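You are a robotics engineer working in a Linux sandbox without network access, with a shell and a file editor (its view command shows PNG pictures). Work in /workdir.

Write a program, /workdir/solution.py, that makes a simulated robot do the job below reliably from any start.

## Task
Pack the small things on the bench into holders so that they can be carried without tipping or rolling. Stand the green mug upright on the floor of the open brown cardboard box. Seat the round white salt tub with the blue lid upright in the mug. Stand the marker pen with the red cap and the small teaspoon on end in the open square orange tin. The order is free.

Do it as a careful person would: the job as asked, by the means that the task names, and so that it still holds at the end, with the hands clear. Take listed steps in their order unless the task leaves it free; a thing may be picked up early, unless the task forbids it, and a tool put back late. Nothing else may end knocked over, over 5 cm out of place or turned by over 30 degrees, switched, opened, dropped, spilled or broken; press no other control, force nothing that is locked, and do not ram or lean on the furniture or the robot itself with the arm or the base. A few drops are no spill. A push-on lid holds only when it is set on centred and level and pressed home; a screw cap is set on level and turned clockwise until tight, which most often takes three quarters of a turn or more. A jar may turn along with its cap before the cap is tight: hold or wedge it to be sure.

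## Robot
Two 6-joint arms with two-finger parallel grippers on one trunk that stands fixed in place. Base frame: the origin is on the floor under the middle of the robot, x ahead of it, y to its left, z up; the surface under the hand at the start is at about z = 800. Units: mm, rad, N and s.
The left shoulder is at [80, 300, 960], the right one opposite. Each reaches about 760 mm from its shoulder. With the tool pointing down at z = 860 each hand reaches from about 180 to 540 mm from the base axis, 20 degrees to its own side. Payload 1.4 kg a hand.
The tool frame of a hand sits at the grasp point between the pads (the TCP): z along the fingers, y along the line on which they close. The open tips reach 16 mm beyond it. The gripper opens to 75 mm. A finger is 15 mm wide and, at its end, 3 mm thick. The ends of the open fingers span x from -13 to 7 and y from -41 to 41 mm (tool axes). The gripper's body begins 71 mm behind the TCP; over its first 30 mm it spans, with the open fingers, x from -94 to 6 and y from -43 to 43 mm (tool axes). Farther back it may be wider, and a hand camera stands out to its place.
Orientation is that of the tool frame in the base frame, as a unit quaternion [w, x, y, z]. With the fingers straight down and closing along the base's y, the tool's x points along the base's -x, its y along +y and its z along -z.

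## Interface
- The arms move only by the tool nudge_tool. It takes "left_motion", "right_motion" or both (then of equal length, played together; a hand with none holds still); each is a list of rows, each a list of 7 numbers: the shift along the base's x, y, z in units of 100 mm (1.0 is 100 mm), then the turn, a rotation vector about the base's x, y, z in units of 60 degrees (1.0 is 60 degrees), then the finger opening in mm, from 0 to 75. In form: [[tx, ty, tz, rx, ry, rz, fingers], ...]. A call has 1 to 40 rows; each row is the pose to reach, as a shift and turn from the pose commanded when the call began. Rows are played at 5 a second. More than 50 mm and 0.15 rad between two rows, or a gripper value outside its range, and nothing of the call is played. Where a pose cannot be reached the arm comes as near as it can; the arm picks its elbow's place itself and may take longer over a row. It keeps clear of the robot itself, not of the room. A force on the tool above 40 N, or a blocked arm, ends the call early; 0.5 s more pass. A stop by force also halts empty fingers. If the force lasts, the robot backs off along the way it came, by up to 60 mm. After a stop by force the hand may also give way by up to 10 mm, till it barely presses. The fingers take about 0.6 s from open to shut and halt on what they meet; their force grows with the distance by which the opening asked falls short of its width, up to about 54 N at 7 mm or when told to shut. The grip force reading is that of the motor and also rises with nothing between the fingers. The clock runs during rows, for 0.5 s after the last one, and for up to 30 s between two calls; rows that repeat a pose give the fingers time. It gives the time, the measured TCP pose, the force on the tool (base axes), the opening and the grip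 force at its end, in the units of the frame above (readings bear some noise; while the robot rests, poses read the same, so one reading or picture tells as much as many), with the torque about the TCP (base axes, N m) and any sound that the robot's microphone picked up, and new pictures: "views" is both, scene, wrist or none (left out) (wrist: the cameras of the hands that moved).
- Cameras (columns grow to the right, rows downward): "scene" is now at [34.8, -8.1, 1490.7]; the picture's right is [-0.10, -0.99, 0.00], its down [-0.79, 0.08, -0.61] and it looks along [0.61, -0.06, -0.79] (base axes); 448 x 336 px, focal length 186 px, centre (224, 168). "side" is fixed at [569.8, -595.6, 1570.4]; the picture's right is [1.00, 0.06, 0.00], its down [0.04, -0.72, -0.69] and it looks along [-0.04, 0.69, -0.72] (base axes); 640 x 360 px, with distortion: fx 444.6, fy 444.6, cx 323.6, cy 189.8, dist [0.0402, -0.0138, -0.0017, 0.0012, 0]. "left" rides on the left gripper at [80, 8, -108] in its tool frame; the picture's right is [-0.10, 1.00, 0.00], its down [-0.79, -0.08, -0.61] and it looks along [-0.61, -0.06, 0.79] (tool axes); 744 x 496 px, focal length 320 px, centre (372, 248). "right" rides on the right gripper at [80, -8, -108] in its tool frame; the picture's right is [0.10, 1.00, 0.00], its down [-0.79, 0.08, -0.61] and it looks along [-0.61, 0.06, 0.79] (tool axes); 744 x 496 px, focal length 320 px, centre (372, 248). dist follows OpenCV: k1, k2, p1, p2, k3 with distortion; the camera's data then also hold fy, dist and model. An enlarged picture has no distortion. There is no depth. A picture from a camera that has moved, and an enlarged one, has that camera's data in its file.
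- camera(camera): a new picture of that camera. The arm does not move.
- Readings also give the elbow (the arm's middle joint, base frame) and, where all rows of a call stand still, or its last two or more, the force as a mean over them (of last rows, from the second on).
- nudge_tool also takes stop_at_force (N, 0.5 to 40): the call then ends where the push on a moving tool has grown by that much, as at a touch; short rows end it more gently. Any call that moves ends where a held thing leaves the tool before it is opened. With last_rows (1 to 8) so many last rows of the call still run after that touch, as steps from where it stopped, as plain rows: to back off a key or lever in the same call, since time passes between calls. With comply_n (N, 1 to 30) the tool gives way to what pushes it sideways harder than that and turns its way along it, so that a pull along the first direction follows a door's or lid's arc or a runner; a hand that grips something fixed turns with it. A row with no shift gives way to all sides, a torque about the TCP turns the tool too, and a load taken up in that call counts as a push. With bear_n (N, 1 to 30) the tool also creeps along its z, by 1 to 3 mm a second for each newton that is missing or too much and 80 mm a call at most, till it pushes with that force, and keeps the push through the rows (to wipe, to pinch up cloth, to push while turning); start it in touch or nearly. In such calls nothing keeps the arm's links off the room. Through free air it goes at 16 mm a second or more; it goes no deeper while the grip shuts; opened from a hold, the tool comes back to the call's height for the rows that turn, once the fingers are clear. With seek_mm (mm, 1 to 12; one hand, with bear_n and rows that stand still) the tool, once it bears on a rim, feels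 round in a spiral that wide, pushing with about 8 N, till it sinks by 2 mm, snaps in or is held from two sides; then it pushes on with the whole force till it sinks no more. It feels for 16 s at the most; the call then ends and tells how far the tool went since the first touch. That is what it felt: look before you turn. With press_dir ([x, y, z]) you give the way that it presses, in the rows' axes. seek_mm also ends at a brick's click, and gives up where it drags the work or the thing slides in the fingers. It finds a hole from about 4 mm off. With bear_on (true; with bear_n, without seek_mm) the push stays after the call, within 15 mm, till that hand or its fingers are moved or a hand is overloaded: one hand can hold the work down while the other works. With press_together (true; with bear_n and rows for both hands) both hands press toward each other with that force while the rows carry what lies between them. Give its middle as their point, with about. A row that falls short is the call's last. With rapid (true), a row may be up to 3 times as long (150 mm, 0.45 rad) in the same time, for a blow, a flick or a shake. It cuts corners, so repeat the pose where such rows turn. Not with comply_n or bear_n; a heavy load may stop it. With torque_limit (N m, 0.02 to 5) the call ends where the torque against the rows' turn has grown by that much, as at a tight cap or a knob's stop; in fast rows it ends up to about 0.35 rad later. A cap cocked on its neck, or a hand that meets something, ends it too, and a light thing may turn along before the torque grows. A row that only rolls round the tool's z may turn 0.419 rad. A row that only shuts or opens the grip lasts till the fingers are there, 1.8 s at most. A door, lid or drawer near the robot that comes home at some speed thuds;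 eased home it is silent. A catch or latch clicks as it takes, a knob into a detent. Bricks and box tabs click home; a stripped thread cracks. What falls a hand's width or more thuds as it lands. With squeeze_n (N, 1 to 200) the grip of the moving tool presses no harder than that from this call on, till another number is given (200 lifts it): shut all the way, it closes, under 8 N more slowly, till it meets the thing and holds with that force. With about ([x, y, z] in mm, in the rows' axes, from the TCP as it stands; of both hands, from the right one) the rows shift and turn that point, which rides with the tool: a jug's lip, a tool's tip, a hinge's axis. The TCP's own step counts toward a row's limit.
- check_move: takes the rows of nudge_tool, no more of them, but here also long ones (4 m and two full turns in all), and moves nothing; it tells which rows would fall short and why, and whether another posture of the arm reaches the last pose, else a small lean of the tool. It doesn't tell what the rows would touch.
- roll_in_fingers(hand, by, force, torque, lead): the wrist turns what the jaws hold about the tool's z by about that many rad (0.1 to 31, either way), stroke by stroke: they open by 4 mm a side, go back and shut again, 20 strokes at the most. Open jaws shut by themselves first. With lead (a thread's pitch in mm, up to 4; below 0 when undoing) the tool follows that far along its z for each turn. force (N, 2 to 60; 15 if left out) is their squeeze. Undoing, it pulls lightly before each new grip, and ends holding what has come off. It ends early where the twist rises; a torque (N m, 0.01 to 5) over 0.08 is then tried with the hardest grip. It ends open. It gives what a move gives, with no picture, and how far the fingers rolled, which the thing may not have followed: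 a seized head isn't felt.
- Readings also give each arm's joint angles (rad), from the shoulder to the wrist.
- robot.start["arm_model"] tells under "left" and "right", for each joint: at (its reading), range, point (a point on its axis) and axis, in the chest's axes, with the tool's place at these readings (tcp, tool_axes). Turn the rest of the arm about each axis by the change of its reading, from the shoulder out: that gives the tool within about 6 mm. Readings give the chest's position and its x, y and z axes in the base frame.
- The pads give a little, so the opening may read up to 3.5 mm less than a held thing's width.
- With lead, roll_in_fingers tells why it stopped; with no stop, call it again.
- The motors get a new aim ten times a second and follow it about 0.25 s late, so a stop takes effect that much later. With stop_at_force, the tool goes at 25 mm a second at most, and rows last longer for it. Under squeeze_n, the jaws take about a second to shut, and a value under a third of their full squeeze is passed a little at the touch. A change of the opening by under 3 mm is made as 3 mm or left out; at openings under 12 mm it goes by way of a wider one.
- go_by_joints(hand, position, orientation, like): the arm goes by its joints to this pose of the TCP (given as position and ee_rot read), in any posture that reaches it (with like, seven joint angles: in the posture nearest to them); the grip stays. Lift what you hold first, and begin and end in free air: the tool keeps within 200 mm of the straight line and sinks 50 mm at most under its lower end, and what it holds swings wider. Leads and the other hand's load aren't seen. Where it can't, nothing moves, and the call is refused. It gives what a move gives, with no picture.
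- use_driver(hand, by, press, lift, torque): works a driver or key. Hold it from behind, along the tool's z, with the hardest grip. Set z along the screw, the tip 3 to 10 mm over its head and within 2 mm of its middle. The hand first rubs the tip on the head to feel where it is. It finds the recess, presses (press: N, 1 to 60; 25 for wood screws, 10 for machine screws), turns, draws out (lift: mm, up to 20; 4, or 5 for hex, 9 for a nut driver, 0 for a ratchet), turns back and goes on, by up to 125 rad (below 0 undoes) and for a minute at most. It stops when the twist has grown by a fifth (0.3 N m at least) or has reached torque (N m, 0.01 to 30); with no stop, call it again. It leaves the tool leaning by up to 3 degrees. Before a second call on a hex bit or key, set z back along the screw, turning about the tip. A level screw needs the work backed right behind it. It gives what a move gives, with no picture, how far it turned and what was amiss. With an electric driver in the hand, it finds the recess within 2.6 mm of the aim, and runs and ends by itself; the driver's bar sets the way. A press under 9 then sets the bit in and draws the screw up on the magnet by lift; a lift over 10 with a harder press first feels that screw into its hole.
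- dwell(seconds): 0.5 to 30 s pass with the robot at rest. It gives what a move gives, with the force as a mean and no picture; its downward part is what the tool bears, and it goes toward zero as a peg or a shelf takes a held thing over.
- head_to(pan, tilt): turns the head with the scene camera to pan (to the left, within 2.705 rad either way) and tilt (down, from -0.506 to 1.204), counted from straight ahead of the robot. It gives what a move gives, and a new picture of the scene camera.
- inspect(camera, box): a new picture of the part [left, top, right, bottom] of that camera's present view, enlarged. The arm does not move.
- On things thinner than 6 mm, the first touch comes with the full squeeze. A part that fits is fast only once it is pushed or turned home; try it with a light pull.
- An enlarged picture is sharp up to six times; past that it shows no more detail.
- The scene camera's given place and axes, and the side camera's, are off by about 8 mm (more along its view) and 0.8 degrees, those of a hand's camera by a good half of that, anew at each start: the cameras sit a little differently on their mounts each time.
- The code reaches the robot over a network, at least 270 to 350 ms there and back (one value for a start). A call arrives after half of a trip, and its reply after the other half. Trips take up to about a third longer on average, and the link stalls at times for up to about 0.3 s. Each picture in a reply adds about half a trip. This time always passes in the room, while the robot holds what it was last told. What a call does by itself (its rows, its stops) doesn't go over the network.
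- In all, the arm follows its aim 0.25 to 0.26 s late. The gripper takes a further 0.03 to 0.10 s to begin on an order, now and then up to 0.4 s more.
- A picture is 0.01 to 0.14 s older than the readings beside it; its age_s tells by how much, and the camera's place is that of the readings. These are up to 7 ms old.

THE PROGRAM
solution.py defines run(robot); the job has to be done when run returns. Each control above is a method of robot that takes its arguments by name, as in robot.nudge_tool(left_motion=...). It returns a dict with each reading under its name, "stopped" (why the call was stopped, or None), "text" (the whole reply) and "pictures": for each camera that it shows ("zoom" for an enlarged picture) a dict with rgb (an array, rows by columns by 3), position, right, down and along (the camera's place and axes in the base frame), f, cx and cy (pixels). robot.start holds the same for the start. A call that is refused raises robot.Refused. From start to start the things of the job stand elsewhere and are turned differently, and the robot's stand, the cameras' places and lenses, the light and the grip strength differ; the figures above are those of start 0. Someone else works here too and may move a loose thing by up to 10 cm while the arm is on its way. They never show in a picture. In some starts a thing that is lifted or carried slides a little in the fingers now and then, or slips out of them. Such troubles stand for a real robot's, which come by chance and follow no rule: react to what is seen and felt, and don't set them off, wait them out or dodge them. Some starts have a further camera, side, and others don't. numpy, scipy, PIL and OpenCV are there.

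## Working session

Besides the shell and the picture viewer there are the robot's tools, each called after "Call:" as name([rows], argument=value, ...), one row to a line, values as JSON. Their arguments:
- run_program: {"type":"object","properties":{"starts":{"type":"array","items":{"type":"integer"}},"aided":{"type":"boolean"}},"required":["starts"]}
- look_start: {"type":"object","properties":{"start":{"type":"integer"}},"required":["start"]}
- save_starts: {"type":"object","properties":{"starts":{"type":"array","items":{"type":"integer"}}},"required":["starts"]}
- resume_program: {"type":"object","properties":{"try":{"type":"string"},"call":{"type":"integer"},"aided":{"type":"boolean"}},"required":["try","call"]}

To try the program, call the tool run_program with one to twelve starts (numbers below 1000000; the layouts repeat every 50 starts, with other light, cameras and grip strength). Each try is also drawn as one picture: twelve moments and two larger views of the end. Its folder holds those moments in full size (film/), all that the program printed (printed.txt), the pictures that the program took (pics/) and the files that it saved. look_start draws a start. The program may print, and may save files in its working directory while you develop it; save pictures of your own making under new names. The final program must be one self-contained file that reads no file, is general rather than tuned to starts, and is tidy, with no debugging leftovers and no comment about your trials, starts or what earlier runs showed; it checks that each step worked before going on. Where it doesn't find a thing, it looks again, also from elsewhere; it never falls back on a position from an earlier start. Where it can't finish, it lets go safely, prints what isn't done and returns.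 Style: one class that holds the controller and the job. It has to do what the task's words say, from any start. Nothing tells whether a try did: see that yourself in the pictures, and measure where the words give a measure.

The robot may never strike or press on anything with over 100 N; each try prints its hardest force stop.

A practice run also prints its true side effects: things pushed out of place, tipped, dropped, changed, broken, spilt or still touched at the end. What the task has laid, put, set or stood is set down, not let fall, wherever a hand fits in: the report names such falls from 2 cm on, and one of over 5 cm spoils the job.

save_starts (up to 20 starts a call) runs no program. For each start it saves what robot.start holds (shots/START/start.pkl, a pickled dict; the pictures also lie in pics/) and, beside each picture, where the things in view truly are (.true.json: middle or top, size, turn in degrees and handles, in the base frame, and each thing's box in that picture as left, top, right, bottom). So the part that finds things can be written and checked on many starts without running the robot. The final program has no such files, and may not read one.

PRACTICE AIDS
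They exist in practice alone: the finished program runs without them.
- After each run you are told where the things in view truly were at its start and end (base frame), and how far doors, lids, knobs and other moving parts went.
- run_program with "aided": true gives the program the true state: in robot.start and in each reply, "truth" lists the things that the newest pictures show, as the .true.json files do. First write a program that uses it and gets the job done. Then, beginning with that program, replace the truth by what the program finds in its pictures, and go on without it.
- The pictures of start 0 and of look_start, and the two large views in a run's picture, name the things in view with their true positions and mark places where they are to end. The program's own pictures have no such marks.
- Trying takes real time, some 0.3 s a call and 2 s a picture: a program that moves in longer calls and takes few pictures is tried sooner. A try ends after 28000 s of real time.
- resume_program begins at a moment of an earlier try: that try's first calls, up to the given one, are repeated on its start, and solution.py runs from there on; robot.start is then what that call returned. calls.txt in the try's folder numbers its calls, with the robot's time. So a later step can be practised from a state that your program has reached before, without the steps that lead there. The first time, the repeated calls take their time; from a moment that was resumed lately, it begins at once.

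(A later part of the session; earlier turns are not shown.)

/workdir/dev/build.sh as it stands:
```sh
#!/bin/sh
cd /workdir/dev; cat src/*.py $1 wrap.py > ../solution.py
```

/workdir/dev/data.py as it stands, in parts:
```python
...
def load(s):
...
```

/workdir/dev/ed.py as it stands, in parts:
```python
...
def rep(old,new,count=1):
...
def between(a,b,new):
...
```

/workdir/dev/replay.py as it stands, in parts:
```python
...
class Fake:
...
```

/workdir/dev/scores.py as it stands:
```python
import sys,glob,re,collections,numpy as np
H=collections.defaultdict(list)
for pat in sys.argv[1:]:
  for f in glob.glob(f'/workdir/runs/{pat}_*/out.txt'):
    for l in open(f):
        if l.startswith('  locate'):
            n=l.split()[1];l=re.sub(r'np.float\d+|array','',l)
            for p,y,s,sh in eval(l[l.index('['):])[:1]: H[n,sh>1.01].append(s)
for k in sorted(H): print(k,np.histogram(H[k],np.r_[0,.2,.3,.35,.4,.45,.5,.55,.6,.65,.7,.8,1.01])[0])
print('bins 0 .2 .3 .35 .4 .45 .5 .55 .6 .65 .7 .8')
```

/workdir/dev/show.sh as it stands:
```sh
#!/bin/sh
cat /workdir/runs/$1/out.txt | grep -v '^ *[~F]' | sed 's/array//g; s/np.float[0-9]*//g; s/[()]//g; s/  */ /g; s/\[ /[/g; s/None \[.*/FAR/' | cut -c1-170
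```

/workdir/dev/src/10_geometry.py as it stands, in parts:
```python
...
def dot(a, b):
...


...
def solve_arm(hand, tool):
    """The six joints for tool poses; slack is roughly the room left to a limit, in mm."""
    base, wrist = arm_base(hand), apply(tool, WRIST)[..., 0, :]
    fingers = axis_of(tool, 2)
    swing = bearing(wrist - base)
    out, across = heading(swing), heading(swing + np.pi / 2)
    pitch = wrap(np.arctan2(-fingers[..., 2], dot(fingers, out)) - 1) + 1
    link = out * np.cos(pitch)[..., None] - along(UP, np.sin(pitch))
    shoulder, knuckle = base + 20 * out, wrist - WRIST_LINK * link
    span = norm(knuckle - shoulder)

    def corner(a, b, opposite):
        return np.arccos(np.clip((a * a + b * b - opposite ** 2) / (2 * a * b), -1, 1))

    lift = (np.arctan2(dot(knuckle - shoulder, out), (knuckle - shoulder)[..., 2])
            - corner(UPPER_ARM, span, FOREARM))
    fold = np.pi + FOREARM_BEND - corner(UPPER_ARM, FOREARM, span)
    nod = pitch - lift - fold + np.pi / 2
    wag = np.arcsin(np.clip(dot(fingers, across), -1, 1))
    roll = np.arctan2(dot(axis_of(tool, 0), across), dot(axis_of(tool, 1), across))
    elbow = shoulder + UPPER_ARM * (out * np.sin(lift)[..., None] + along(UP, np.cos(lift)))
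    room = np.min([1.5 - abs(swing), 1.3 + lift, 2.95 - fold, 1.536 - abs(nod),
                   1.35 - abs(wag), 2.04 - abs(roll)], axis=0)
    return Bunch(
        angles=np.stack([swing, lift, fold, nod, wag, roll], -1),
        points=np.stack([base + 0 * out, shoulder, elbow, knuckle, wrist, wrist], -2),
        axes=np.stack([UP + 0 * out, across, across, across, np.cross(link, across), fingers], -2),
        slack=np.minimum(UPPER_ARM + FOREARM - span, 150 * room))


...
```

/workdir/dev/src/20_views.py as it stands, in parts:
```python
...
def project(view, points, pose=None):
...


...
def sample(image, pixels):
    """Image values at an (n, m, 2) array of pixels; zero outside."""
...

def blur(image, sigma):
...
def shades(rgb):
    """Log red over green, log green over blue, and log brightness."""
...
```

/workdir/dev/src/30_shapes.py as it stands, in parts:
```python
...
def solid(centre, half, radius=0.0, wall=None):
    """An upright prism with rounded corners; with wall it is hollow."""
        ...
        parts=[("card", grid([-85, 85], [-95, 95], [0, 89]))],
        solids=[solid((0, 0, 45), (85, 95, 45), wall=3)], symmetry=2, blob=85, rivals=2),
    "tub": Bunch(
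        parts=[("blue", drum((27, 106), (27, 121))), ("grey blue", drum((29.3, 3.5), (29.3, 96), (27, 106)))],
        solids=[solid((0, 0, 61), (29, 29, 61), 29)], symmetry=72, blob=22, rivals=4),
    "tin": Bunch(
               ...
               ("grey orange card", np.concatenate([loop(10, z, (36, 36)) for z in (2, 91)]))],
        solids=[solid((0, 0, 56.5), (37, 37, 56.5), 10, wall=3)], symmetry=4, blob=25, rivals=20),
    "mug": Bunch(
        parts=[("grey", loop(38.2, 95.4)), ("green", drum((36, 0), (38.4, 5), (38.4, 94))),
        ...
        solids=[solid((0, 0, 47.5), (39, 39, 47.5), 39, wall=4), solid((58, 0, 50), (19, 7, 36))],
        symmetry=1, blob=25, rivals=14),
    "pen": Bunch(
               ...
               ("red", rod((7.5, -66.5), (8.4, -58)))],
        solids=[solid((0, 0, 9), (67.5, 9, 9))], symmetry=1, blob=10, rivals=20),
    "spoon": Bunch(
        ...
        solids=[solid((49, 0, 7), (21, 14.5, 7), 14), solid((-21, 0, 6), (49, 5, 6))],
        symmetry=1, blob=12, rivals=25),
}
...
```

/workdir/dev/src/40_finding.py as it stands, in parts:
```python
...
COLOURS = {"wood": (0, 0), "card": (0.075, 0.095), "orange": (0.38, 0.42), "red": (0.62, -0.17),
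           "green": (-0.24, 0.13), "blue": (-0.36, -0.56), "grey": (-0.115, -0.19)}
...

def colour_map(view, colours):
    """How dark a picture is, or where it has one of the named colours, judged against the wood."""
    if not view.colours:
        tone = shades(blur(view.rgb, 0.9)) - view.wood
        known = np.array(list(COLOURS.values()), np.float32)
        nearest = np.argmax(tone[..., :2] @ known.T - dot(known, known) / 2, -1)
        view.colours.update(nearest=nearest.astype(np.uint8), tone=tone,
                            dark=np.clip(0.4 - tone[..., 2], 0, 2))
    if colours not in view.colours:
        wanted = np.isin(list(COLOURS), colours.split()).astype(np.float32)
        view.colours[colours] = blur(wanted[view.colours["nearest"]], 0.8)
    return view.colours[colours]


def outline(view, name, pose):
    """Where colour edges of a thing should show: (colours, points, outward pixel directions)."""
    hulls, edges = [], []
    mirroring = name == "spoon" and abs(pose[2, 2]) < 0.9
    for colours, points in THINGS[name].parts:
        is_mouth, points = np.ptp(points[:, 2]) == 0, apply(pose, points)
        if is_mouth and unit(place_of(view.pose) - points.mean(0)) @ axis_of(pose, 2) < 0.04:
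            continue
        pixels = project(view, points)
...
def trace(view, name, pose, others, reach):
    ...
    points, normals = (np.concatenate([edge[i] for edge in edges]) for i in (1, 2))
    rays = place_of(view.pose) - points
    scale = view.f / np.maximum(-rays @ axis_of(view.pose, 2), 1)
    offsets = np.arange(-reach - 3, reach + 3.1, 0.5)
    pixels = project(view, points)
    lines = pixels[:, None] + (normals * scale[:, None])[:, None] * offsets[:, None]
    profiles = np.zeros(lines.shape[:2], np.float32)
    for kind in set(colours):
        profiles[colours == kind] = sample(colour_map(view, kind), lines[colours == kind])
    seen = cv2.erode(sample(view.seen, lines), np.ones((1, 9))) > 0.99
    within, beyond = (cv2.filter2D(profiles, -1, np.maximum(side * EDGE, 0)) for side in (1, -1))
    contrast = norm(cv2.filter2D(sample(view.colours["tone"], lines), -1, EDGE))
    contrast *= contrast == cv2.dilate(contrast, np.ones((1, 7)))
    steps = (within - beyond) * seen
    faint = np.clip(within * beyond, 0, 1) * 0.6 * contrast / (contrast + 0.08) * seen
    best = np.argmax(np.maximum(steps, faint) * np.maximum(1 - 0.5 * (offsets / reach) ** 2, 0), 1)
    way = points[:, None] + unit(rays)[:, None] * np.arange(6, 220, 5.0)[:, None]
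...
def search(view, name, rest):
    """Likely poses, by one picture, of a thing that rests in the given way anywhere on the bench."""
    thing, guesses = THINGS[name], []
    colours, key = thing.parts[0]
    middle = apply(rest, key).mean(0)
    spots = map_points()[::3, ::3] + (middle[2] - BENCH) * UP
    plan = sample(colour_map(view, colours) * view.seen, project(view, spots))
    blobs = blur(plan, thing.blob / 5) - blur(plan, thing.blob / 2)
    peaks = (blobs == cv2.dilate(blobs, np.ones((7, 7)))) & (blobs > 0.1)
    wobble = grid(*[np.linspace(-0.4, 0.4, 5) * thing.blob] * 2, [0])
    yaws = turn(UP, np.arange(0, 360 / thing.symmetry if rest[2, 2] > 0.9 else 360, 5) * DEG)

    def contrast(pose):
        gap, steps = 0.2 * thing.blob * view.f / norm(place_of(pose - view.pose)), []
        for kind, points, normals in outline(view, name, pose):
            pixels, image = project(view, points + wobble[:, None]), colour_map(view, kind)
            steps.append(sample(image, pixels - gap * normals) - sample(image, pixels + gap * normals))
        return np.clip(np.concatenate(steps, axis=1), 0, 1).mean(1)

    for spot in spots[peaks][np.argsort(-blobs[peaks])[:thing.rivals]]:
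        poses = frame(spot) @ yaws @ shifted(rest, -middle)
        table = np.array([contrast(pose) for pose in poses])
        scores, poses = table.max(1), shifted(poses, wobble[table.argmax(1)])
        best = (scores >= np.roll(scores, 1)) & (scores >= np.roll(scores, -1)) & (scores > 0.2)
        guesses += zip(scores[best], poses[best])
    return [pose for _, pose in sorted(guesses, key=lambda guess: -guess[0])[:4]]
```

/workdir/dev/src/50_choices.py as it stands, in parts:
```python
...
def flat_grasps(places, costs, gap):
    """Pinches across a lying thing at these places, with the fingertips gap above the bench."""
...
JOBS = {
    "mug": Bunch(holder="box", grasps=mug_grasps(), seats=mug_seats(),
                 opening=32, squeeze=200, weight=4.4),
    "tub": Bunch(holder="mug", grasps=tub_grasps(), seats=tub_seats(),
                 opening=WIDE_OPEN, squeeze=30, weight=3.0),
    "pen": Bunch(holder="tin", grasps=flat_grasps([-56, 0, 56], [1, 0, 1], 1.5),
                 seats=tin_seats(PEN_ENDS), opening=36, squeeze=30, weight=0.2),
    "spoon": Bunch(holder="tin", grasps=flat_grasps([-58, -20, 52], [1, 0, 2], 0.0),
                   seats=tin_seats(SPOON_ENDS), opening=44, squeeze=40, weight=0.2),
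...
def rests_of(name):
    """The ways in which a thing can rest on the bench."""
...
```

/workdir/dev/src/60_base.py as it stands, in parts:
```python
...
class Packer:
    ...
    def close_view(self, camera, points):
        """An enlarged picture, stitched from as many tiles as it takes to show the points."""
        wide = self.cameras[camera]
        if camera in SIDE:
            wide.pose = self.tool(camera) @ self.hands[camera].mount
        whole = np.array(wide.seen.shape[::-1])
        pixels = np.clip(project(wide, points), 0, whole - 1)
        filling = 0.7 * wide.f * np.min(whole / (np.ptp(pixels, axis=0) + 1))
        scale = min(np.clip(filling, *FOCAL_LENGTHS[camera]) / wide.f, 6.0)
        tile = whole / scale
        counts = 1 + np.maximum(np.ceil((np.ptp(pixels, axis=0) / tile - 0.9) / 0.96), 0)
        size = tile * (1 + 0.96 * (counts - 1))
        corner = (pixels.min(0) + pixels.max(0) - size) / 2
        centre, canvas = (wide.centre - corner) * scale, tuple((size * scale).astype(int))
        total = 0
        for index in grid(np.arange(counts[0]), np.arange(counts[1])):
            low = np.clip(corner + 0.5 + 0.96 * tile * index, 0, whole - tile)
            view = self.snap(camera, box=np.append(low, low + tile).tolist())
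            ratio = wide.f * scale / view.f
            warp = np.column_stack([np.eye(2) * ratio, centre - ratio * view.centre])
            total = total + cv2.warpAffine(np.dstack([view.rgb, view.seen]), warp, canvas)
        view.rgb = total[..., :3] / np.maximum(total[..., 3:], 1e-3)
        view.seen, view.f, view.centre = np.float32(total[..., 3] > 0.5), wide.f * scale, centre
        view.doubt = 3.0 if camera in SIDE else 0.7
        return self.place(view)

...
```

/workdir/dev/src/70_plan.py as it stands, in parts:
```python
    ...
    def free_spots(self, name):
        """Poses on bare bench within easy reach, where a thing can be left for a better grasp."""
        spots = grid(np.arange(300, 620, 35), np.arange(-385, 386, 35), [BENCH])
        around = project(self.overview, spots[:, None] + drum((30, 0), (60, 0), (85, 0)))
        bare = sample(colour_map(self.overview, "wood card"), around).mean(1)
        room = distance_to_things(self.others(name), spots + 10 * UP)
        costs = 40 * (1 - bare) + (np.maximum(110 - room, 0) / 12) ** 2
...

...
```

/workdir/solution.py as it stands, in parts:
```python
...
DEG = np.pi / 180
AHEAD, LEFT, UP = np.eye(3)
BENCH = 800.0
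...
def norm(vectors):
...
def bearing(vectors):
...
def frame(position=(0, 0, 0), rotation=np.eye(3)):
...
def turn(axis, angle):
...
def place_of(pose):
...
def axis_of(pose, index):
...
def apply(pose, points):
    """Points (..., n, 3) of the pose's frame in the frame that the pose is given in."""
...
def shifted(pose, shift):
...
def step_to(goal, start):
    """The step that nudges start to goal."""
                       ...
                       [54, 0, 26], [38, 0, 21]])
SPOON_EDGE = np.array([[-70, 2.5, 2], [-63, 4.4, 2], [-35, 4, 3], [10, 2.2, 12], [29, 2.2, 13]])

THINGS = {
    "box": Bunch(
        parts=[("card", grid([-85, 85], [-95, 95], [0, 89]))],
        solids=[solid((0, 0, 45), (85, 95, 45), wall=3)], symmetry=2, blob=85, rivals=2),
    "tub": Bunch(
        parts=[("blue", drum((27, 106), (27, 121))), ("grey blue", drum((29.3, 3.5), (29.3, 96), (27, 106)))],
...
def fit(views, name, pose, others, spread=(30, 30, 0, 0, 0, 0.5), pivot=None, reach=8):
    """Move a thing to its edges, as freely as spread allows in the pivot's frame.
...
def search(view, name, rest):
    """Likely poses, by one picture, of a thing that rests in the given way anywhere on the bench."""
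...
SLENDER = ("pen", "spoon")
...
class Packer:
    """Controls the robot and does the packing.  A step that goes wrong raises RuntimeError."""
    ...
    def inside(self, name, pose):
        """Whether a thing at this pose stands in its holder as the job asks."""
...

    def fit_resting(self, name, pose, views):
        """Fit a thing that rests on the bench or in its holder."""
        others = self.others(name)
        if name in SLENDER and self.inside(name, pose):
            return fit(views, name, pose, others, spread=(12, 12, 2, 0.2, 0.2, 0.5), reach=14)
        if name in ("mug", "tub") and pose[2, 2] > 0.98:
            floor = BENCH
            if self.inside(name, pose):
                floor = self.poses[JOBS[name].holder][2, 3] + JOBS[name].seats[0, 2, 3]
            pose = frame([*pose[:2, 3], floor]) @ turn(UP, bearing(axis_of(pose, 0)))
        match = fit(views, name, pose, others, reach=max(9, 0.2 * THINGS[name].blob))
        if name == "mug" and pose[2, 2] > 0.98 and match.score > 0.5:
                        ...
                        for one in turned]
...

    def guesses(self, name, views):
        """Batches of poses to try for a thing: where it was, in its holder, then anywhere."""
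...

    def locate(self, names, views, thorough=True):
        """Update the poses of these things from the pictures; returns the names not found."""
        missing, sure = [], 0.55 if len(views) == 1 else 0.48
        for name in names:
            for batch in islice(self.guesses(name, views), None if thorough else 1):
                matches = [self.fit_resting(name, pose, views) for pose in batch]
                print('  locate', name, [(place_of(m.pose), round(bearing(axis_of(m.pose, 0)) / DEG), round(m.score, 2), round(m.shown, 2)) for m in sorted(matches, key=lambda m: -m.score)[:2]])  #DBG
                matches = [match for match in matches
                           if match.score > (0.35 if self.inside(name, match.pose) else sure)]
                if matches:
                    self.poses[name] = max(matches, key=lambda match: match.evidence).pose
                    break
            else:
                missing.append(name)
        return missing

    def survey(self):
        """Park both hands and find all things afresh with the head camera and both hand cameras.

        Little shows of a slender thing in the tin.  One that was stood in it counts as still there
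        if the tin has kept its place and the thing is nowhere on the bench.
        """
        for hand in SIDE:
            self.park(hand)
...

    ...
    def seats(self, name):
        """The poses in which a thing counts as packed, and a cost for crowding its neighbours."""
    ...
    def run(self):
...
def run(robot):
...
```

```bash
cd /workdir/dev && cat > e1.py <<'E'
from ed import *
between('def colour_map(view, colours):','def outline(view','''def colour_at(view, colours, pixels):
    """How dark pixels are, or how far they have one of the named colours, judged by the wood."""
    maps = view.colours
    if not maps:
        known = np.array(list(COLOURS.values()), np.float32)
        maps["tone"] = np.array([shades(row) - view.wood for row in blur(view.rgb, 0.9)])
        maps["nearest"] = np.array([np.argmax(row[:, :2] @ known.T - dot(known, known) / 2, -1)
                                    for row in maps["tone"]], np.uint8)
        maps["dark"] = np.uint8(100 * np.clip(0.4 - maps["tone"][..., 2], 0, 2))
    if colours not in maps:
        wanted = np.uint8(100 * np.isin(list(COLOURS), colours.split()))
        maps[colours] = blur(wanted[maps["nearest"]], 0.8)
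    return sample(maps[colours], pixels).astype(np.float32) / 100


''')
rep('sample(colour_map(view, kind), lines[colours == kind])','colour_at(view, kind, lines[colours == kind])')
rep('''    plan = sample(colour_map(view, colours) * view.seen, project(view, spots))
''','''    plan = colour_at(view, colours, project(view, spots)) * sample(view.seen, project(view, spots))
''')
rep('''            pixels, image = project(view, points + wobble[:, None]), colour_map(view, kind)
            steps.append(sample(image, pixels - gap * normals) - sample(image, pixels + gap * normals))
''','''            pixels = project(view, points + wobble[:, None])
            steps.append(colour_at(view, kind, pixels - gap * normals)
                         - colour_at(view, kind, pixels + gap * normals))
''')
rep('sample(colour_map(self.overview, "wood card"), around).mean(1)','colour_at(self.overview, "wood card", around).mean(1)')
rep('''        total = 0
''','''        total = np.zeros((*canvas[::-1], 4), np.float32)
''')
rep('total = total + cv2.warpAffine','total += cv2.warpAffine')
rep('1.5 - abs(swing)','1.32 - abs(swing)')
rep('flat_grasps([-58, -20, 52], [1, 0, 2], 0.0)','flat_grasps([-55, -20, 52], [5, 1, 0], 0.0)')
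# thresholds
rep('symmetry=2, blob=85, rivals=2)','symmetry=2, blob=85, rivals=2, sure=0.48)')
rep('symmetry=72, blob=22, rivals=4)','symmetry=72, blob=22, rivals=4, sure=0.55)')
rep('''        solids=[solid((0, 0, 56.5), (37, 37, 56.5), 10, wall=3)], symmetry=4, blob=25, rivals=20),''',
'''        solids=[solid((0, 0, 56.5), (37, 37, 56.5), 10, wall=3)],
        symmetry=4, blob=25, rivals=20, sure=0.52),''')
rep('blob=25, rivals=14)','blob=25, rivals=14, sure=0.55)')
rep('blob=10, rivals=20)','blob=10, rivals=20, sure=0.63)')
rep('blob=12, rivals=25)','blob=12, rivals=25, sure=0.66)')
E
cat ed.py; python3 e1.py; python3 -c "
from PIL import Image;import glob
for f in glob.glob('/workdir/runs/023_start20/v0211*'):print(f,Image.open(f).size)"; python3 scores.py 019 022 023
```

```text
import glob
def rep(old,new,count=1):
    hits=[p for p in glob.glob('/workdir/dev/src/*.py') if old in open(p).read()]
    assert len(hits)==1,(old[:60],hits)
    s=open(hits[0]).read();assert count==0 or s.count(old)==count,(old[:60],s.count(old))
    open(hits[0],'w').write(s.replace(old,new))
def between(a,b,new):
    hits=[p for p in glob.glob('/workdir/dev/src/*.py') if a in open(p).read()]
    assert len(hits)==1,(a,hits)
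    s=open(hits[0]).read();i=s.index(a);j=s.index(b,i+1) if b else len(s)
    open(hits[0],'w').write(s[:i]+new+s[j:])
/workdir/runs/023_start20/v0211_survey_right.jpg (1458, 496)
/workdir/runs/023_start20/v0211_survey_scene.jpg (2168, 981)
/workdir/runs/023_start20/v0211_survey_left.jpg (1458, 496)
('box', False) [ 0  0  8  2  4  8  8  3  0  1  5 26]
('box', True) [  4   4   0   0   0   0   4   7   8   8   8 113]
('mug', False) [ 0  0  0  0  0  0  0  0  0  0  0 36]
('mug', True) [  8   0   0   0   0   0   0   0   0   0  24 115]
('pen', False) [10  1  0  0  0  8  6 12  1  0  2 22]
('pen', True) [37  0 17  8  0  9  1  4  6  0  5 70]
('spoon', False) [21  4  2  1  2  0  0  0  0  0  0 23]
('spoon', True) [26  8  3 13 22 32 15  1  2  8 23 61]
('tin', False) [ 0  0  0  0  0  0  0  0  0  0  1 17]
('tin', True) [ 2  0  0  0  0  0  0  2 19 32 81 18]
('tub', False) [ 0  0  0  0  0  0  0  0  0  0  0 36]
('tub', True) [  0   0   0   0   0   0   0   0   0   0  30 109]
bins 0 .2 .3 .35 .4 .45 .5 .55 .6 .65 .7 .8
```

```bash
cd /workdir/dev && for d in ../runs/0{19,22,23}_*; do echo -n "$(basename $d) "; ./show.sh $(basename $d) | grep "locate box" | head -4 | sed 's/.*box \[//; s/\[[0-9. ,-]*800. \], //g' | paste -sd'|'; done; cat findtest.py | head -40
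```

```text
019_start0 116, 0.97, 1.0, 26, 0.48, 1.0]|117, 0.99, 1.0, 27, 0.48, 1.0]|117, 0.83, 3.0]|[711., 256., 800.], 117, 0.84, 3.0]
019_start3 76, 0.54, 1.0, 174, 0.33, 1.0]|76, 0.54, 1.0, 174, 0.33, 1.0]|75, 0.87, 1.0, 173, 0.46, 1.0]|75, 0.83, 2.6]
019_start31 10, 0.99, 1.0, 92, 0.32, 1.0]|10, 0.99, 1.0, 107, 0.25, 1.0]|10, 0.87, 3.0]|10, 0.88, 3.0]
019_start7 163, 0.79, 1.0, 67, 0.37, 1.0]|163, 0.99, 1.0, 73, 0.53, 1.0]|163, 0.81, 2.8]|163, 0.8, 2.73]
022_start20 155, 0.71, 1.0, 56, 0.28, 1.0]|155, 0.68, 1.0, 65, 0.47, 1.0]|155, 0.6, 2.85]|155, 0.6, 2.85]
022_start31 10, 0.99, 1.0, 92, 0.33, 1.0]|10, 0.99, 1.0, 107, 0.25, 1.0]|10, 0.82, 3.0]|10, 0.81, 3.0]
022_start5 175, 0.99, 1.0, 79, 0.38, 1.0]|175, 1.0, 1.0, 77, 0.4, 1.0]|175, 0.89, 2.86]|175, 0.89, 2.75]
022_start81 10, 0.87, 1.0, 101, 0.47, 1.0]|11, 0.98, 1.0, 93, 0.3, 1.0]|11, 0.81, 3.0]|11, 0.79, 3.0]
023_start10 11, 0.75, 1.0, 95, 0.32, 1.0]|11, 0.76, 1.0, 95, 0.3, 1.0]|11, 0.68, 2.31]|10, 0.7, 2.51]
023_start11 109, 0.36, 1.0, 16, 0.25, 1.0]|109, 0.36, 1.0, 16, 0.25, 1.0]|106, 0.84, 1.0, 23, 0.27, 1.0]|106, 0.87, 2.26]
023_start12 -1, 0.99, 1.0, 82, 0.32, 1.0]|-1, 0.99, 1.0, 88, 0.32, 1.0]|-2, 0.93, 2.47]|-2, 0.92, 2.5]
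023_start13 65, 0.94, 1.0, 156, 0.32, 1.0]|65, 0.83, 1.0, 155, 0.21, 1.0]|65, 0.67, 2.99]|65, 0.67, 2.99]
023_start14 164, 0.32, 1.0, 74, 0.31, 1.0]|164, 0.32, 1.0, 74, 0.31, 1.0]|74, 0.97, 1.0, 172, 0.38, 1.0]|73, 0.86, 2.7]
023_start15 180, 0.45, 1.0, 85, 0.39, 1.0]|180, 0.45, 1.0, 85, 0.39, 1.0]|177, 0.99, 1.0, 80, 0.29, 1.0]|176, 0.92, 2.86]
023_start16 12, 0.99, 1.0, 102, 0.31, 1.0]|12, 0.99, 1.0, 102, 0.31, 1.0]|12, 0.89, 2.84]|12, 0.89, 2.9]
023_start20 155, 0.57, 1.0, 56, 0.22, 1.0]|155, 0.53, 1.0, 65, 0.32, 1.0]|155, 0.53, 1.0, 65, 0.32, 1.0]|155, 0.54, 2.85, 57, 0.24, 2.82]
023_start8 1, 0.97, 1.0, 85, 0.31, 1.0]|1, 0.98, 1.0, 84, 0.31, 1.0]|0, 0.87, 2.73]|0, 0.86, 2.75]
023_start9 60, 1.0, 1.0, 150, 0.42, 1.0]|60, 1.0, 1.0, 150, 0.41, 1.0]|60, 0.96, 2.62]|60, 0.94, 2.54]
import sys,time;sys.path.insert(0,'/workdir/dev')
from data import *
allowed=lambda p:(p[...,0]<880)&(abs(p[...,1])<560)
ims=[];F={}
for s in STARTS:
    c=load(s);v=c['views'][0];P={};line=f'{s:2d}'
    t=time.time()
    for n in THINGS:
        r=sorted(search(v,n,[frame(BENCH*UP)],P,allowed),key=lambda x:-x[1])
        if not r: line+=f' | {n} none';continue
        P[n]=r[0][0];d=step_to(P[n],c['poses'][n])
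        sy=THINGS[n].symmetry
        line+=f' | {n} {d[0]:.0f},{d[1]:.0f},{wrap(d[5]*sy)/sy/DEG:.0f} '+'/'.join(f'{x[1]*100:.0f}' for x in r)
    print(line,f'{time.time()-t:.1f}s');F[s]=P
pickle.dump(F,open('/tmp/F.pkl','wb'))
```

```bash
cd /workdir/dev && ./build.sh && cat > cm.py <<'E'
import sys;sys.path.insert(0,'/workdir')
from solution import *
ims=[]
for f in sys.argv[1:]:
    rgb=cv2.imread(f)[...,::-1].astype(np.float32)
    s=shades(blur(rgb,1.5))[300:650,850:1500].reshape(-1,3); s=s[(s[:,0]>.02)&(s[:,1]>.02)]
    wood=np.median(s[s[:,2]>np.percentile(s[:,2],30)],0)
    v=Bunch(rgb=rgb,wood=wood,colours={});colour_at(v,'card',np.zeros((1,1,2)))
    pal=np.array([[230,210,170],[150,100,40],[255,120,0],[255,0,0],[0,200,0],[0,0,255],[128,128,128]],np.uint8)
    sl=np.s_[60:460,400:1100]
    ims.append(np.hstack([rgb[sl],pal[v.colours['nearest']][sl]]));print(wood)
cv2.imwrite('/tmp/a.png',np.vstack(ims)[...,::-1])
E
python3 cm.py ../runs/023_start20/v0211_survey_scene.jpg $(ls ../runs/023_start13/*survey_scene.jpg | head -1)
```

```text
[0.17006922 0.25585938 5.0197015 ]
[0.08522987 0.19265461 5.1576777 ][ WARN:0@0.915] global loadsave.cpp:1063 imwrite_ Unsupported depth image for selected encoder is fallbacked to CV_8U.
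```

View /tmp/a.png

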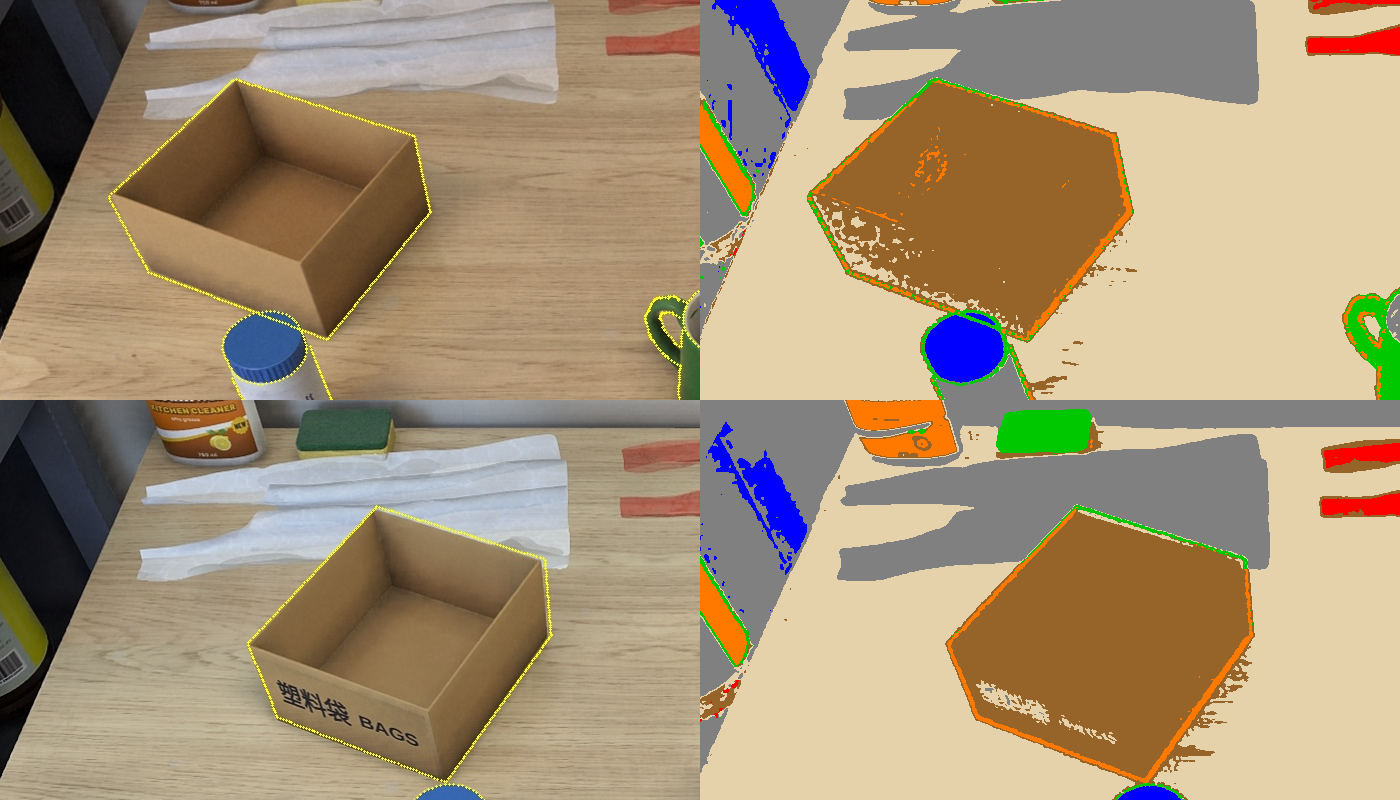

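```bash
cd /workdir/dev && python3 - <<'E'
import glob,re,collections
D=collections.defaultdict(list)
for f in sorted(glob.glob('/workdir/runs/0[12]*/out.txt')):
    if f.split('/')[3][:3]<'019':continue
    n=None
    for l in open(f):
        if l.startswith('MOVE ') : n=l.split()[1]
        m=re.match(r'  holder \[.*?\] ([\d.]+)',l)
        if m: D['holder of '+n].append(float(m.group(1)))
        m=re.match(r'  in hand \[.*?\] ([-\d.]+) ([\d.]+)',l)
        if m: D['filled '+n].append(float(m.group(2)))
for k,v in sorted(D.items()):print(k,sorted(v)[:12],len(v))
E
```

```text
filled mug [0.78, 0.81, 0.82, 0.83, 0.86, 0.87, 0.87, 0.88, 0.88, 0.89, 0.89, 0.89] 47
filled pen [0.89, 0.9, 0.91, 0.92, 0.92, 0.94, 0.94, 0.94, 0.94, 0.95, 0.95, 0.95] 31
filled spoon [0.2, 0.72, 0.82, 0.84, 0.91, 0.91, 0.93, 0.94, 0.97, 0.97, 0.97, 0.99] 30
filled tub [0.99, 0.99, 1.0, 1.0, 1.0, 1.0, 1.0, 1.0, 1.0, 1.0, 1.0, 1.0] 24
holder of mug [0.47, 0.57, 0.68, 0.75, 0.75, 0.75, 0.78, 0.78, 0.79, 0.79, 0.79, 0.82] 19
holder of pen [0.61, 0.72, 0.74, 0.76, 0.76, 0.76, 0.77, 0.8, 0.81, 0.83, 0.83, 0.86] 13
holder of spoon [0.61, 0.63, 0.68, 0.69, 0.7, 0.74, 0.75, 0.76, 0.81, 0.82, 0.83] 11
holder of tub [0.72, 0.79, 0.82, 0.84, 0.84, 0.86, 0.86, 0.87, 0.87, 0.88, 0.89, 0.91] 12
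```

```bash
cd /workdir/dev && cat > boxdata.py <<'E'
import sys,importlib.util,io,contextlib,os
from replay import *
for d in sys.argv[1:]:
    if not os.path.exists(d+'/log.pkl'): continue
    spec=importlib.util.spec_from_file_location('s',d+'/solution.py');S=importlib.util.module_from_spec(spec);spec.loader.exec_module(S)
    r=Fake(d,125); S.Packer.dump=lambda *a,**k:None
    out={};f=S.fit
    def g(views,name,pose,others,*a,**k):
        m=f(views,name,pose,others,*a,**k)
        if name=='box' and r.i>40 and (r.i not in out or out[r.i][3]<m.score):
            out[r.i]=([dict(camera=v.camera,rgb=v.rgb.astype(np.uint8),seen=v.seen.astype(np.uint8),pose=v.pose,f=v.f,centre=v.centre,wood=v.wood,doubt=v.doubt) for v in views],m.pose,dict(others),m.score)
        return m
    S.fit=g
    with contextlib.redirect_stdout(io.StringIO()):
        try: S.Packer(r).run()
        except End as e: pass
    pickle.dump(out,open('/tmp/box_'+d.split('/')[-1]+'.pkl','wb'));print(d,{k:round(v[3],2) for k,v in out.items()},flush=True)
E
(python3 boxdata.py ../runs/019_* ../runs/022_* ../runs/023_start8 > /tmp/b1.txt 2>&1 &  python3 boxdata.py ../runs/023_start1* ../runs/023_start9 > /tmp/b2.txt 2>&1; wait); cat /tmp/b1.txt /tmp/b2.txt | sed 's/np.float[0-9]*//g'
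```

```text
../runs/019_start0 {48: (0.99), 67: (0.83), 115: (0.84)}
../runs/019_start3 {48: (0.87), 57: (0.83), 92: (0.83)}
../runs/019_start31 {48: (0.99), 55: (0.87), 107: (0.88)}
../runs/019_start7 {48: (0.99), 55: (0.81), 84: (0.8)}
../runs/022_start20 {48: (0.68), 57: (0.6), 76: (0.6), 78: (0.44), 80: (0.48), 82: (0.56), 84: (0.42), 87: (0.54), 89: (0.3), 93: (0.54), 115: (0.6), 117: (0.48), 119: (0.34), 121: (0.79)}
../runs/022_start31 {48: (0.99), 55: (0.82), 96: (0.81)}
../runs/022_start5 {48: (1.0), 57: (0.89), 94: (0.89)}
../runs/022_start81 {48: (0.98), 55: (0.81), 98: (0.79)}
../runs/023_start8 {48: (0.98), 57: (0.87), 89: (0.75), 117: (0.86)}
../runs/023_start10 {48: (0.76), 57: (0.68), 92: (0.47), 120: (0.7)}
../runs/023_start11 {48: (0.84), 57: (0.87), 86: (0.87), 113: (0.85)}
../runs/023_start12 {48: (0.99), 57: (0.93), 71: (0.92), 117: (0.82)}
../runs/023_start13 {48: (0.83), 56: (0.67), 113: (0.67)}
../runs/023_start14 {48: (0.97), 58: (0.86), 92: (0.75), 120: (0.87)}
../runs/023_start15 {48: (0.99), 57: (0.92), 89: (0.95), 117: (0.91)}
../runs/023_start16 {48: (0.99), 56: (0.89), 91: (0.88), 119: (0.89)}
../runs/023_start9 {48: (1.0), 56: (0.96), 69: (0.94), 117: (0.96)}
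```

```bash
cd /workdir/dev && cat > boxtest.py <<'E'
import sys,glob,pickle;sys.path.insert(0,'/workdir')
import solution as S
from solution import *
def soft(v,kind):
    v.colours={}
    colour_at(v,'card',np.zeros((1,1,2)))
    if kind=='hard':return
    colour_at(v,'wood card orange',np.zeros((1,1,2)))
    t=v.colours['tone'];a,b,c=kind
    x=np.clip(a+b*(t[...,0]+t[...,1])-c*t[...,2],0,2.5)*v.colours['wood card orange']
    v.colours['card']=np.uint8(x)
kinds=['hard',(0.3,6,0),(0.3,5,1),(0.2,4,1.5)]
R={k:[] for k in kinds}
for f in sorted(glob.glob('/tmp/box_*.pkl')):
    for i,(vs,pose,others,sc) in list(pickle.load(open(f,'rb')).items())[:3]:
        vs=[Bunch(**{**v,'rgb':v['rgb'].astype(np.float32),'seen':v['seen'].astype(np.float32)}) for v in vs]
        for k in kinds:
            for v in vs: soft(v,k)
            m=fit(vs,'box',pose,others,reach=12)
            wrong=[fit(vs,'box',pose@p,others,reach=17) for p in (turn(UP,np.pi/2),frame([50,0,0]),frame([0,-50,0]))]
            ws=[w.score if norm(step_to(w.pose,m.pose)*[1,1,1,50,50,50])>10 else 0 for w in wrong]
            R[k].append([m.score,ws[0],max(ws[1:]),norm(step_to(m.pose,pose)[:3])])
np.set_printoptions(precision=2,suppress=True,linewidth=200)
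for k in kinds:
    r=np.array(R[k]);print(k,'true',np.sort(r[:,0])[:7],'turned',np.sort(r[:,1])[-4:],'moved',np.sort(r[:,2])[-4:],'margin',np.sort(r[:,0]-r[:,1])[:3],'shift',np.sort(r[:,3])[-3:])
E
time python3 boxtest.py
```

```text
hard true [0.47 0.53 0.54 0.55 0.69 0.69 0.69] turned [0.53 0.56 0.59 0.59] moved [0.62 0.62 0.63 0.63] margin [0.13 0.18 0.18] shift [0.18 0.2  0.26]
(0.3, 6, 0) true [0.58 0.63 0.71 0.71 0.76 0.77 0.81] turned [0.53 0.57 0.6  0.6 ] moved [0.6  0.67 0.69 0.72] margin [0.1  0.28 0.28] shift [1.58 1.76 3.25]
(0.3, 5, 1) true [0.63 0.67 0.73 0.76 0.76 0.77 0.82] turned [0.53 0.54 0.56 0.6 ] moved [0.53 0.62 0.66 0.66] margin [0.17 0.28 0.3 ] shift [2.15 2.24 3.05]
(0.2, 4, 1.5) true [0.6  0.61 0.64 0.65 0.67 0.71 0.73] turned [0.51 0.52 0.55 0.6 ] moved [0.49 0.61 0.62 0.64] margin [0.16 0.27 0.27] shift [1.88 2.24 2.37]
real	1m15.334s
user	1m15.285s
sys	0m0.650s
```

```bash
cd /workdir/dev && python3 - <<'E'
s=open('boxtest.py').read()
s=s.replace("""t=v.colours['tone'];a,b,c=kind
    x=np.clip(a+b*(t[...,0]+t[...,1])-c*t[...,2],0,2.5)*v.colours['wood card orange']""","""x=100*np.clip(kind[0]+v.colours['tone']@np.float32(kind[1:]),0,2.5)""")
s=s.replace("['hard',(0.3,6,0),(0.3,5,1),(0.2,4,1.5)]","[(0.4,2,7,-1),(0.4,5,5,-1),(0.4,3,9,-1),(0.4,2,7,-.5)]")
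open('boxtest.py','w').write(s)
E
python3 boxtest.py
```

```text
(0.4, 2, 7, -1) true [0.67 0.7  0.76 0.77 0.78 0.78 0.82] turned [0.49 0.54 0.54 0.57] moved [0.59 0.62 0.66 0.68] margin [0.22 0.29 0.31] shift [2.05 2.07 3.37]
(0.4, 5, 5, -1) true [0.65 0.7  0.76 0.77 0.8  0.81 0.82] turned [0.53 0.54 0.56 0.59] moved [0.61 0.62 0.65 0.7 ] margin [0.18 0.29 0.32] shift [2.14 2.24 3.34]
(0.4, 3, 9, -1) true [0.73 0.74 0.79 0.8  0.83 0.83 0.85] turned [0.53 0.55 0.56 0.57] moved [0.62 0.63 0.66 0.7 ] margin [0.26 0.28 0.29] shift [2.15 2.22 3.27]
(0.4, 2, 7, -0.5) true [0.61 0.66 0.7  0.7  0.78 0.78 0.79] turned [0.5  0.54 0.57 0.57] moved [0.62 0.66 0.67 0.69] margin [0.16 0.29 0.29] shift [1.66 1.85 3.37]
```

```bash
cd /workdir/dev && cat > e2.py <<'E'
from ed import *
between('EDGE = np.array','def outline(view','''GRADES = {"dark": (0, 0, -1), "brown": (3, 9, -1)}
EDGE = np.array([[1, 2, 3, 4, 0, -4, -3, -2, -1]]) / 10


def colour_at(view, colours, pixels):
    """How dark or brown pixels are against the wood, or how far they have one of the named colours."""
    maps = view.colours
    if not maps:
        known = np.array(list(COLOURS.values()), np.float32)
        maps["tone"] = np.array([shades(row) - view.wood for row in blur(view.rgb, 0.9)])
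        maps["nearest"] = np.array([np.argmax(row[:, :2] @ known.T - dot(known, known) / 2, -1)
                                    for row in maps["tone"]], np.uint8)
    if colours not in maps and colours in GRADES:
        maps[colours] = np.uint8(100 * np.clip(0.4 + maps["tone"] @ np.float32(GRADES[colours]), 0, 2.3))
    elif colours not in maps:
        wanted = np.uint8(100 * np.isin(list(COLOURS), colours.split()))
        maps[colours] = blur(wanted[maps["nearest"]], 0.8)
    return sample(maps[colours], pixels).astype(np.float32) / 100


''')
rep('parts=[("card", grid','parts=[("brown", grid')
rep('rivals=2, sure=0.48','rivals=6, sure=0.55')
between('    def fit_resting(self','        match = fit(views, name, pose, others, reach=max','''    def fit_resting(self, name, pose, views):
        """Fit a thing that rests on the bench or in its holder."""
        others = self.others(name)
        if not self.inside(name, pose):
            pose = at_rest(name, pose)
        elif name in SLENDER:
            return fit(views, name, pose, others, spread=(12, 12, 2, 0.2, 0.2, 0.5), reach=14)
        else:
            floor = self.poses[JOBS[name].holder][2, 3] + JOBS[name].seats[0, 2, 3]
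            pose = shifted(at_rest(name, pose), (floor - BENCH) * UP)
''')
between('    def locate(self','    def survey(self','''    def locate(self, names, views, thorough=True):
        """Update the poses of these things from the pictures; returns the names not found."""
        missing = []
        for name in names:
            best = None
            for batch in islice(self.guesses(name, views), None if thorough else 1):
                for pose in batch:
                    match = self.fit_resting(name, pose, views)
                    print('  locate', name, place_of(match.pose), round(bearing(axis_of(match.pose, 0)) / DEG), round(match.score, 2), round(match.shown, 2)) if match.score > 0.4 or len(batch) == 1 else 0  #DBG
                    match.margin = match.score - (0.35 if self.inside(name, match.pose) else THINGS[name].sure)
                    if match.margin > 0 and (best is None or match.evidence > best.evidence):
                        best = match
                if best and (best.margin > 0.15 or name != "box"):
                    break
            else:
                best = best if thorough else None
            if best:
                self.poses[name] = best.pose
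            else:
                missing.append(name)
        return missing

''')
s=open('src/50_choices.py').read().rstrip('\n')
s+='''


def at_rest(name, pose):
    """The nearest pose in which a thing rests on the bench."""
    rest = max(rests_of(name), key=lambda rest: rest[2, :3] @ pose[2, :3])
    level = np.argmin(abs(rest[2, :3]))
    rest = turn(UP, bearing(axis_of(pose, level)) - bearing(axis_of(rest, level))) @ rest
    centre = THINGS[name].solids[0].centre[None]
    return shifted(rest, (apply(pose, centre) - apply(rest, centre))[0] * [1, 1, 0])


'''
open('src/50_choices.py','w').write(s)
E
python3 e2.py && ./build.sh && cat > boxsearch.py <<'E'
import sys,glob,pickle,time;sys.path.insert(0,'/workdir')
from solution import *
for f in sorted(glob.glob('/tmp/box_*.pkl')):
    vs,pose,others,sc=pickle.load(open(f,'rb'))[48]
    v=[Bunch(**{**v,'colours':{},'rgb':v['rgb'].astype(np.float32),'seen':v['seen'].astype(np.float32)}) for v in vs][0]
    o=[]
    for r in (1,2,3,6):
        THINGS['box'].rivals=r;t=time.time()
        o.append([int(norm(place_of(p-pose))) for p in search(v,'box',rests_of('box')[0])][:3])
    print(f[9:-4],o,round(time.time()-t,1))
E
python3 boxsearch.py
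```

```text
Traceback (most recent call last):
  File "/workdir/dev/e2.py", line 2, in <module>
    between('EDGE = np.array','def outline(view','''GRADES = {"dark": (0, 0, -1), "brown": (3, 9, -1)}
    ~~~~~~~^^^^^^^^^^^^^^^^^^^^^^^^^^^^^^^^^^^^^^^^^^^^^^^^^^^^^^^^^^^^^^^^^^^^^^^^^^^^^^^^^^^^^^^^^^^
  File "/workdir/dev/ed.py", line 9, in between
    assert len(hits)==1,(a,hits)
           ^^^^^^^^^^^^
AssertionError: ('EDGE = np.array', ['/workdir/dev/src/40_finding.py', '/workdir/dev/src/30_shapes.py'])
python3.13: can't open file '/workdir/dev/boxsearch.py': [Errno 2] No such file or directory
```

```bash
cd /workdir/dev && python3 - <<'E'
s=open('e2.py').read()
s=s.replace("between('EDGE = np.array',","between('EDGE = np.array([[1, 2',")
i=s.index("between('    def locate(self'");j=s.index("s=open('src/50")
s=s[:i]+'''rep("missing, sure = [], 0.55 if len(views) == 1 else 0.48","missing = []")
rep("""[match for match in matches
                           if match.score > (0.35 if self.inside(name, match.pose) else sure)]""","""[match for match in matches if match.score
                           > (0.35 if self.inside(name, match.pose) else THINGS[name].sure)]""")
'''+s[j:]
s=s.replace('rivals=6, sure=0.55','rivals=6, sure=0.6')
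open('e2.py','w').write(s)
E
python3 e2.py && ./build.sh; cat > boxsearch.py <<'E'
import sys,glob,pickle,time;sys.path.insert(0,'/workdir')
from solution import *
for f in sorted(glob.glob('/tmp/box_*.pkl')):
    vs,pose,others,sc=pickle.load(open(f,'rb'))[48]
    v=[Bunch(**{**v,'colours':{},'rgb':v['rgb'].astype(np.float32),'seen':v['seen'].astype(np.float32)}) for v in vs][0]
    o=[]
    for r in (1,2,3,6):
        THINGS['box'].rivals=r;t=time.time()
        o.append([int(norm(place_of(p-pose))) for p in search(v,'box',rests_of('box')[0])][:3])
    print(f[9:-4],o,round(time.time()-t,1))
E
python3 boxsearch.py
```

```text
019_start0 [[4, 4], [4, 4, 450], [4, 4, 450], [4, 4, 511]] 0.1
019_start3 [[9, 9], [9, 9], [9, 9], [9, 9, 601]] 0.1
019_start31 [[4, 4, 21], [4, 4, 21], [4, 4, 21], [4, 4, 21]] 0.1
019_start7 [[5, 5, 14], [5, 5, 14], [5, 5, 14], [5, 5, 14]] 0.1
022_start20 [[2, 2, 39], [2, 2, 39], [2, 2, 39], [2, 2, 39]] 0.1
022_start31 [[4, 4], [4, 4, 550], [4, 4, 419], [4, 4, 419]] 0.1
022_start5 [[7, 7, 22], [7, 7, 22], [7, 7, 22], [7, 7, 22]] 0.1
022_start81 [[2, 2], [2, 2, 536], [2, 2, 401], [2, 2, 401]] 0.1
023_start10 [[10, 10, 18], [10, 10, 18], [10, 10, 18], [10, 10, 18]] 0.1
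023_start11 [[8, 8], [8, 8, 620], [8, 8, 620], [8, 8, 620]] 0.1
023_start12 [[13, 10], [13, 10, 663], [13, 10, 663], [13, 10, 321]] 0.1
023_start13 [[15, 15], [15, 15, 523], [15, 15, 431], [15, 15, 431]] 0.1
023_start14 [[6, 6], [6, 6, 505], [6, 6, 580], [6, 6, 411]] 0.1
023_start15 [[10, 11], [10, 11, 528], [10, 11, 528], [10, 11, 364]] 0.1
023_start16 [[6, 6], [6, 6, 936], [6, 6, 529], [6, 6, 529]] 0.1
023_start8 [[4, 4, 23], [4, 4, 23], [4, 4, 23], [4, 4, 23]] 0.1
023_start9 [[9, 11, 24], [9, 11, 24], [9, 11, 24], [9, 11, 24]] 0.1
```

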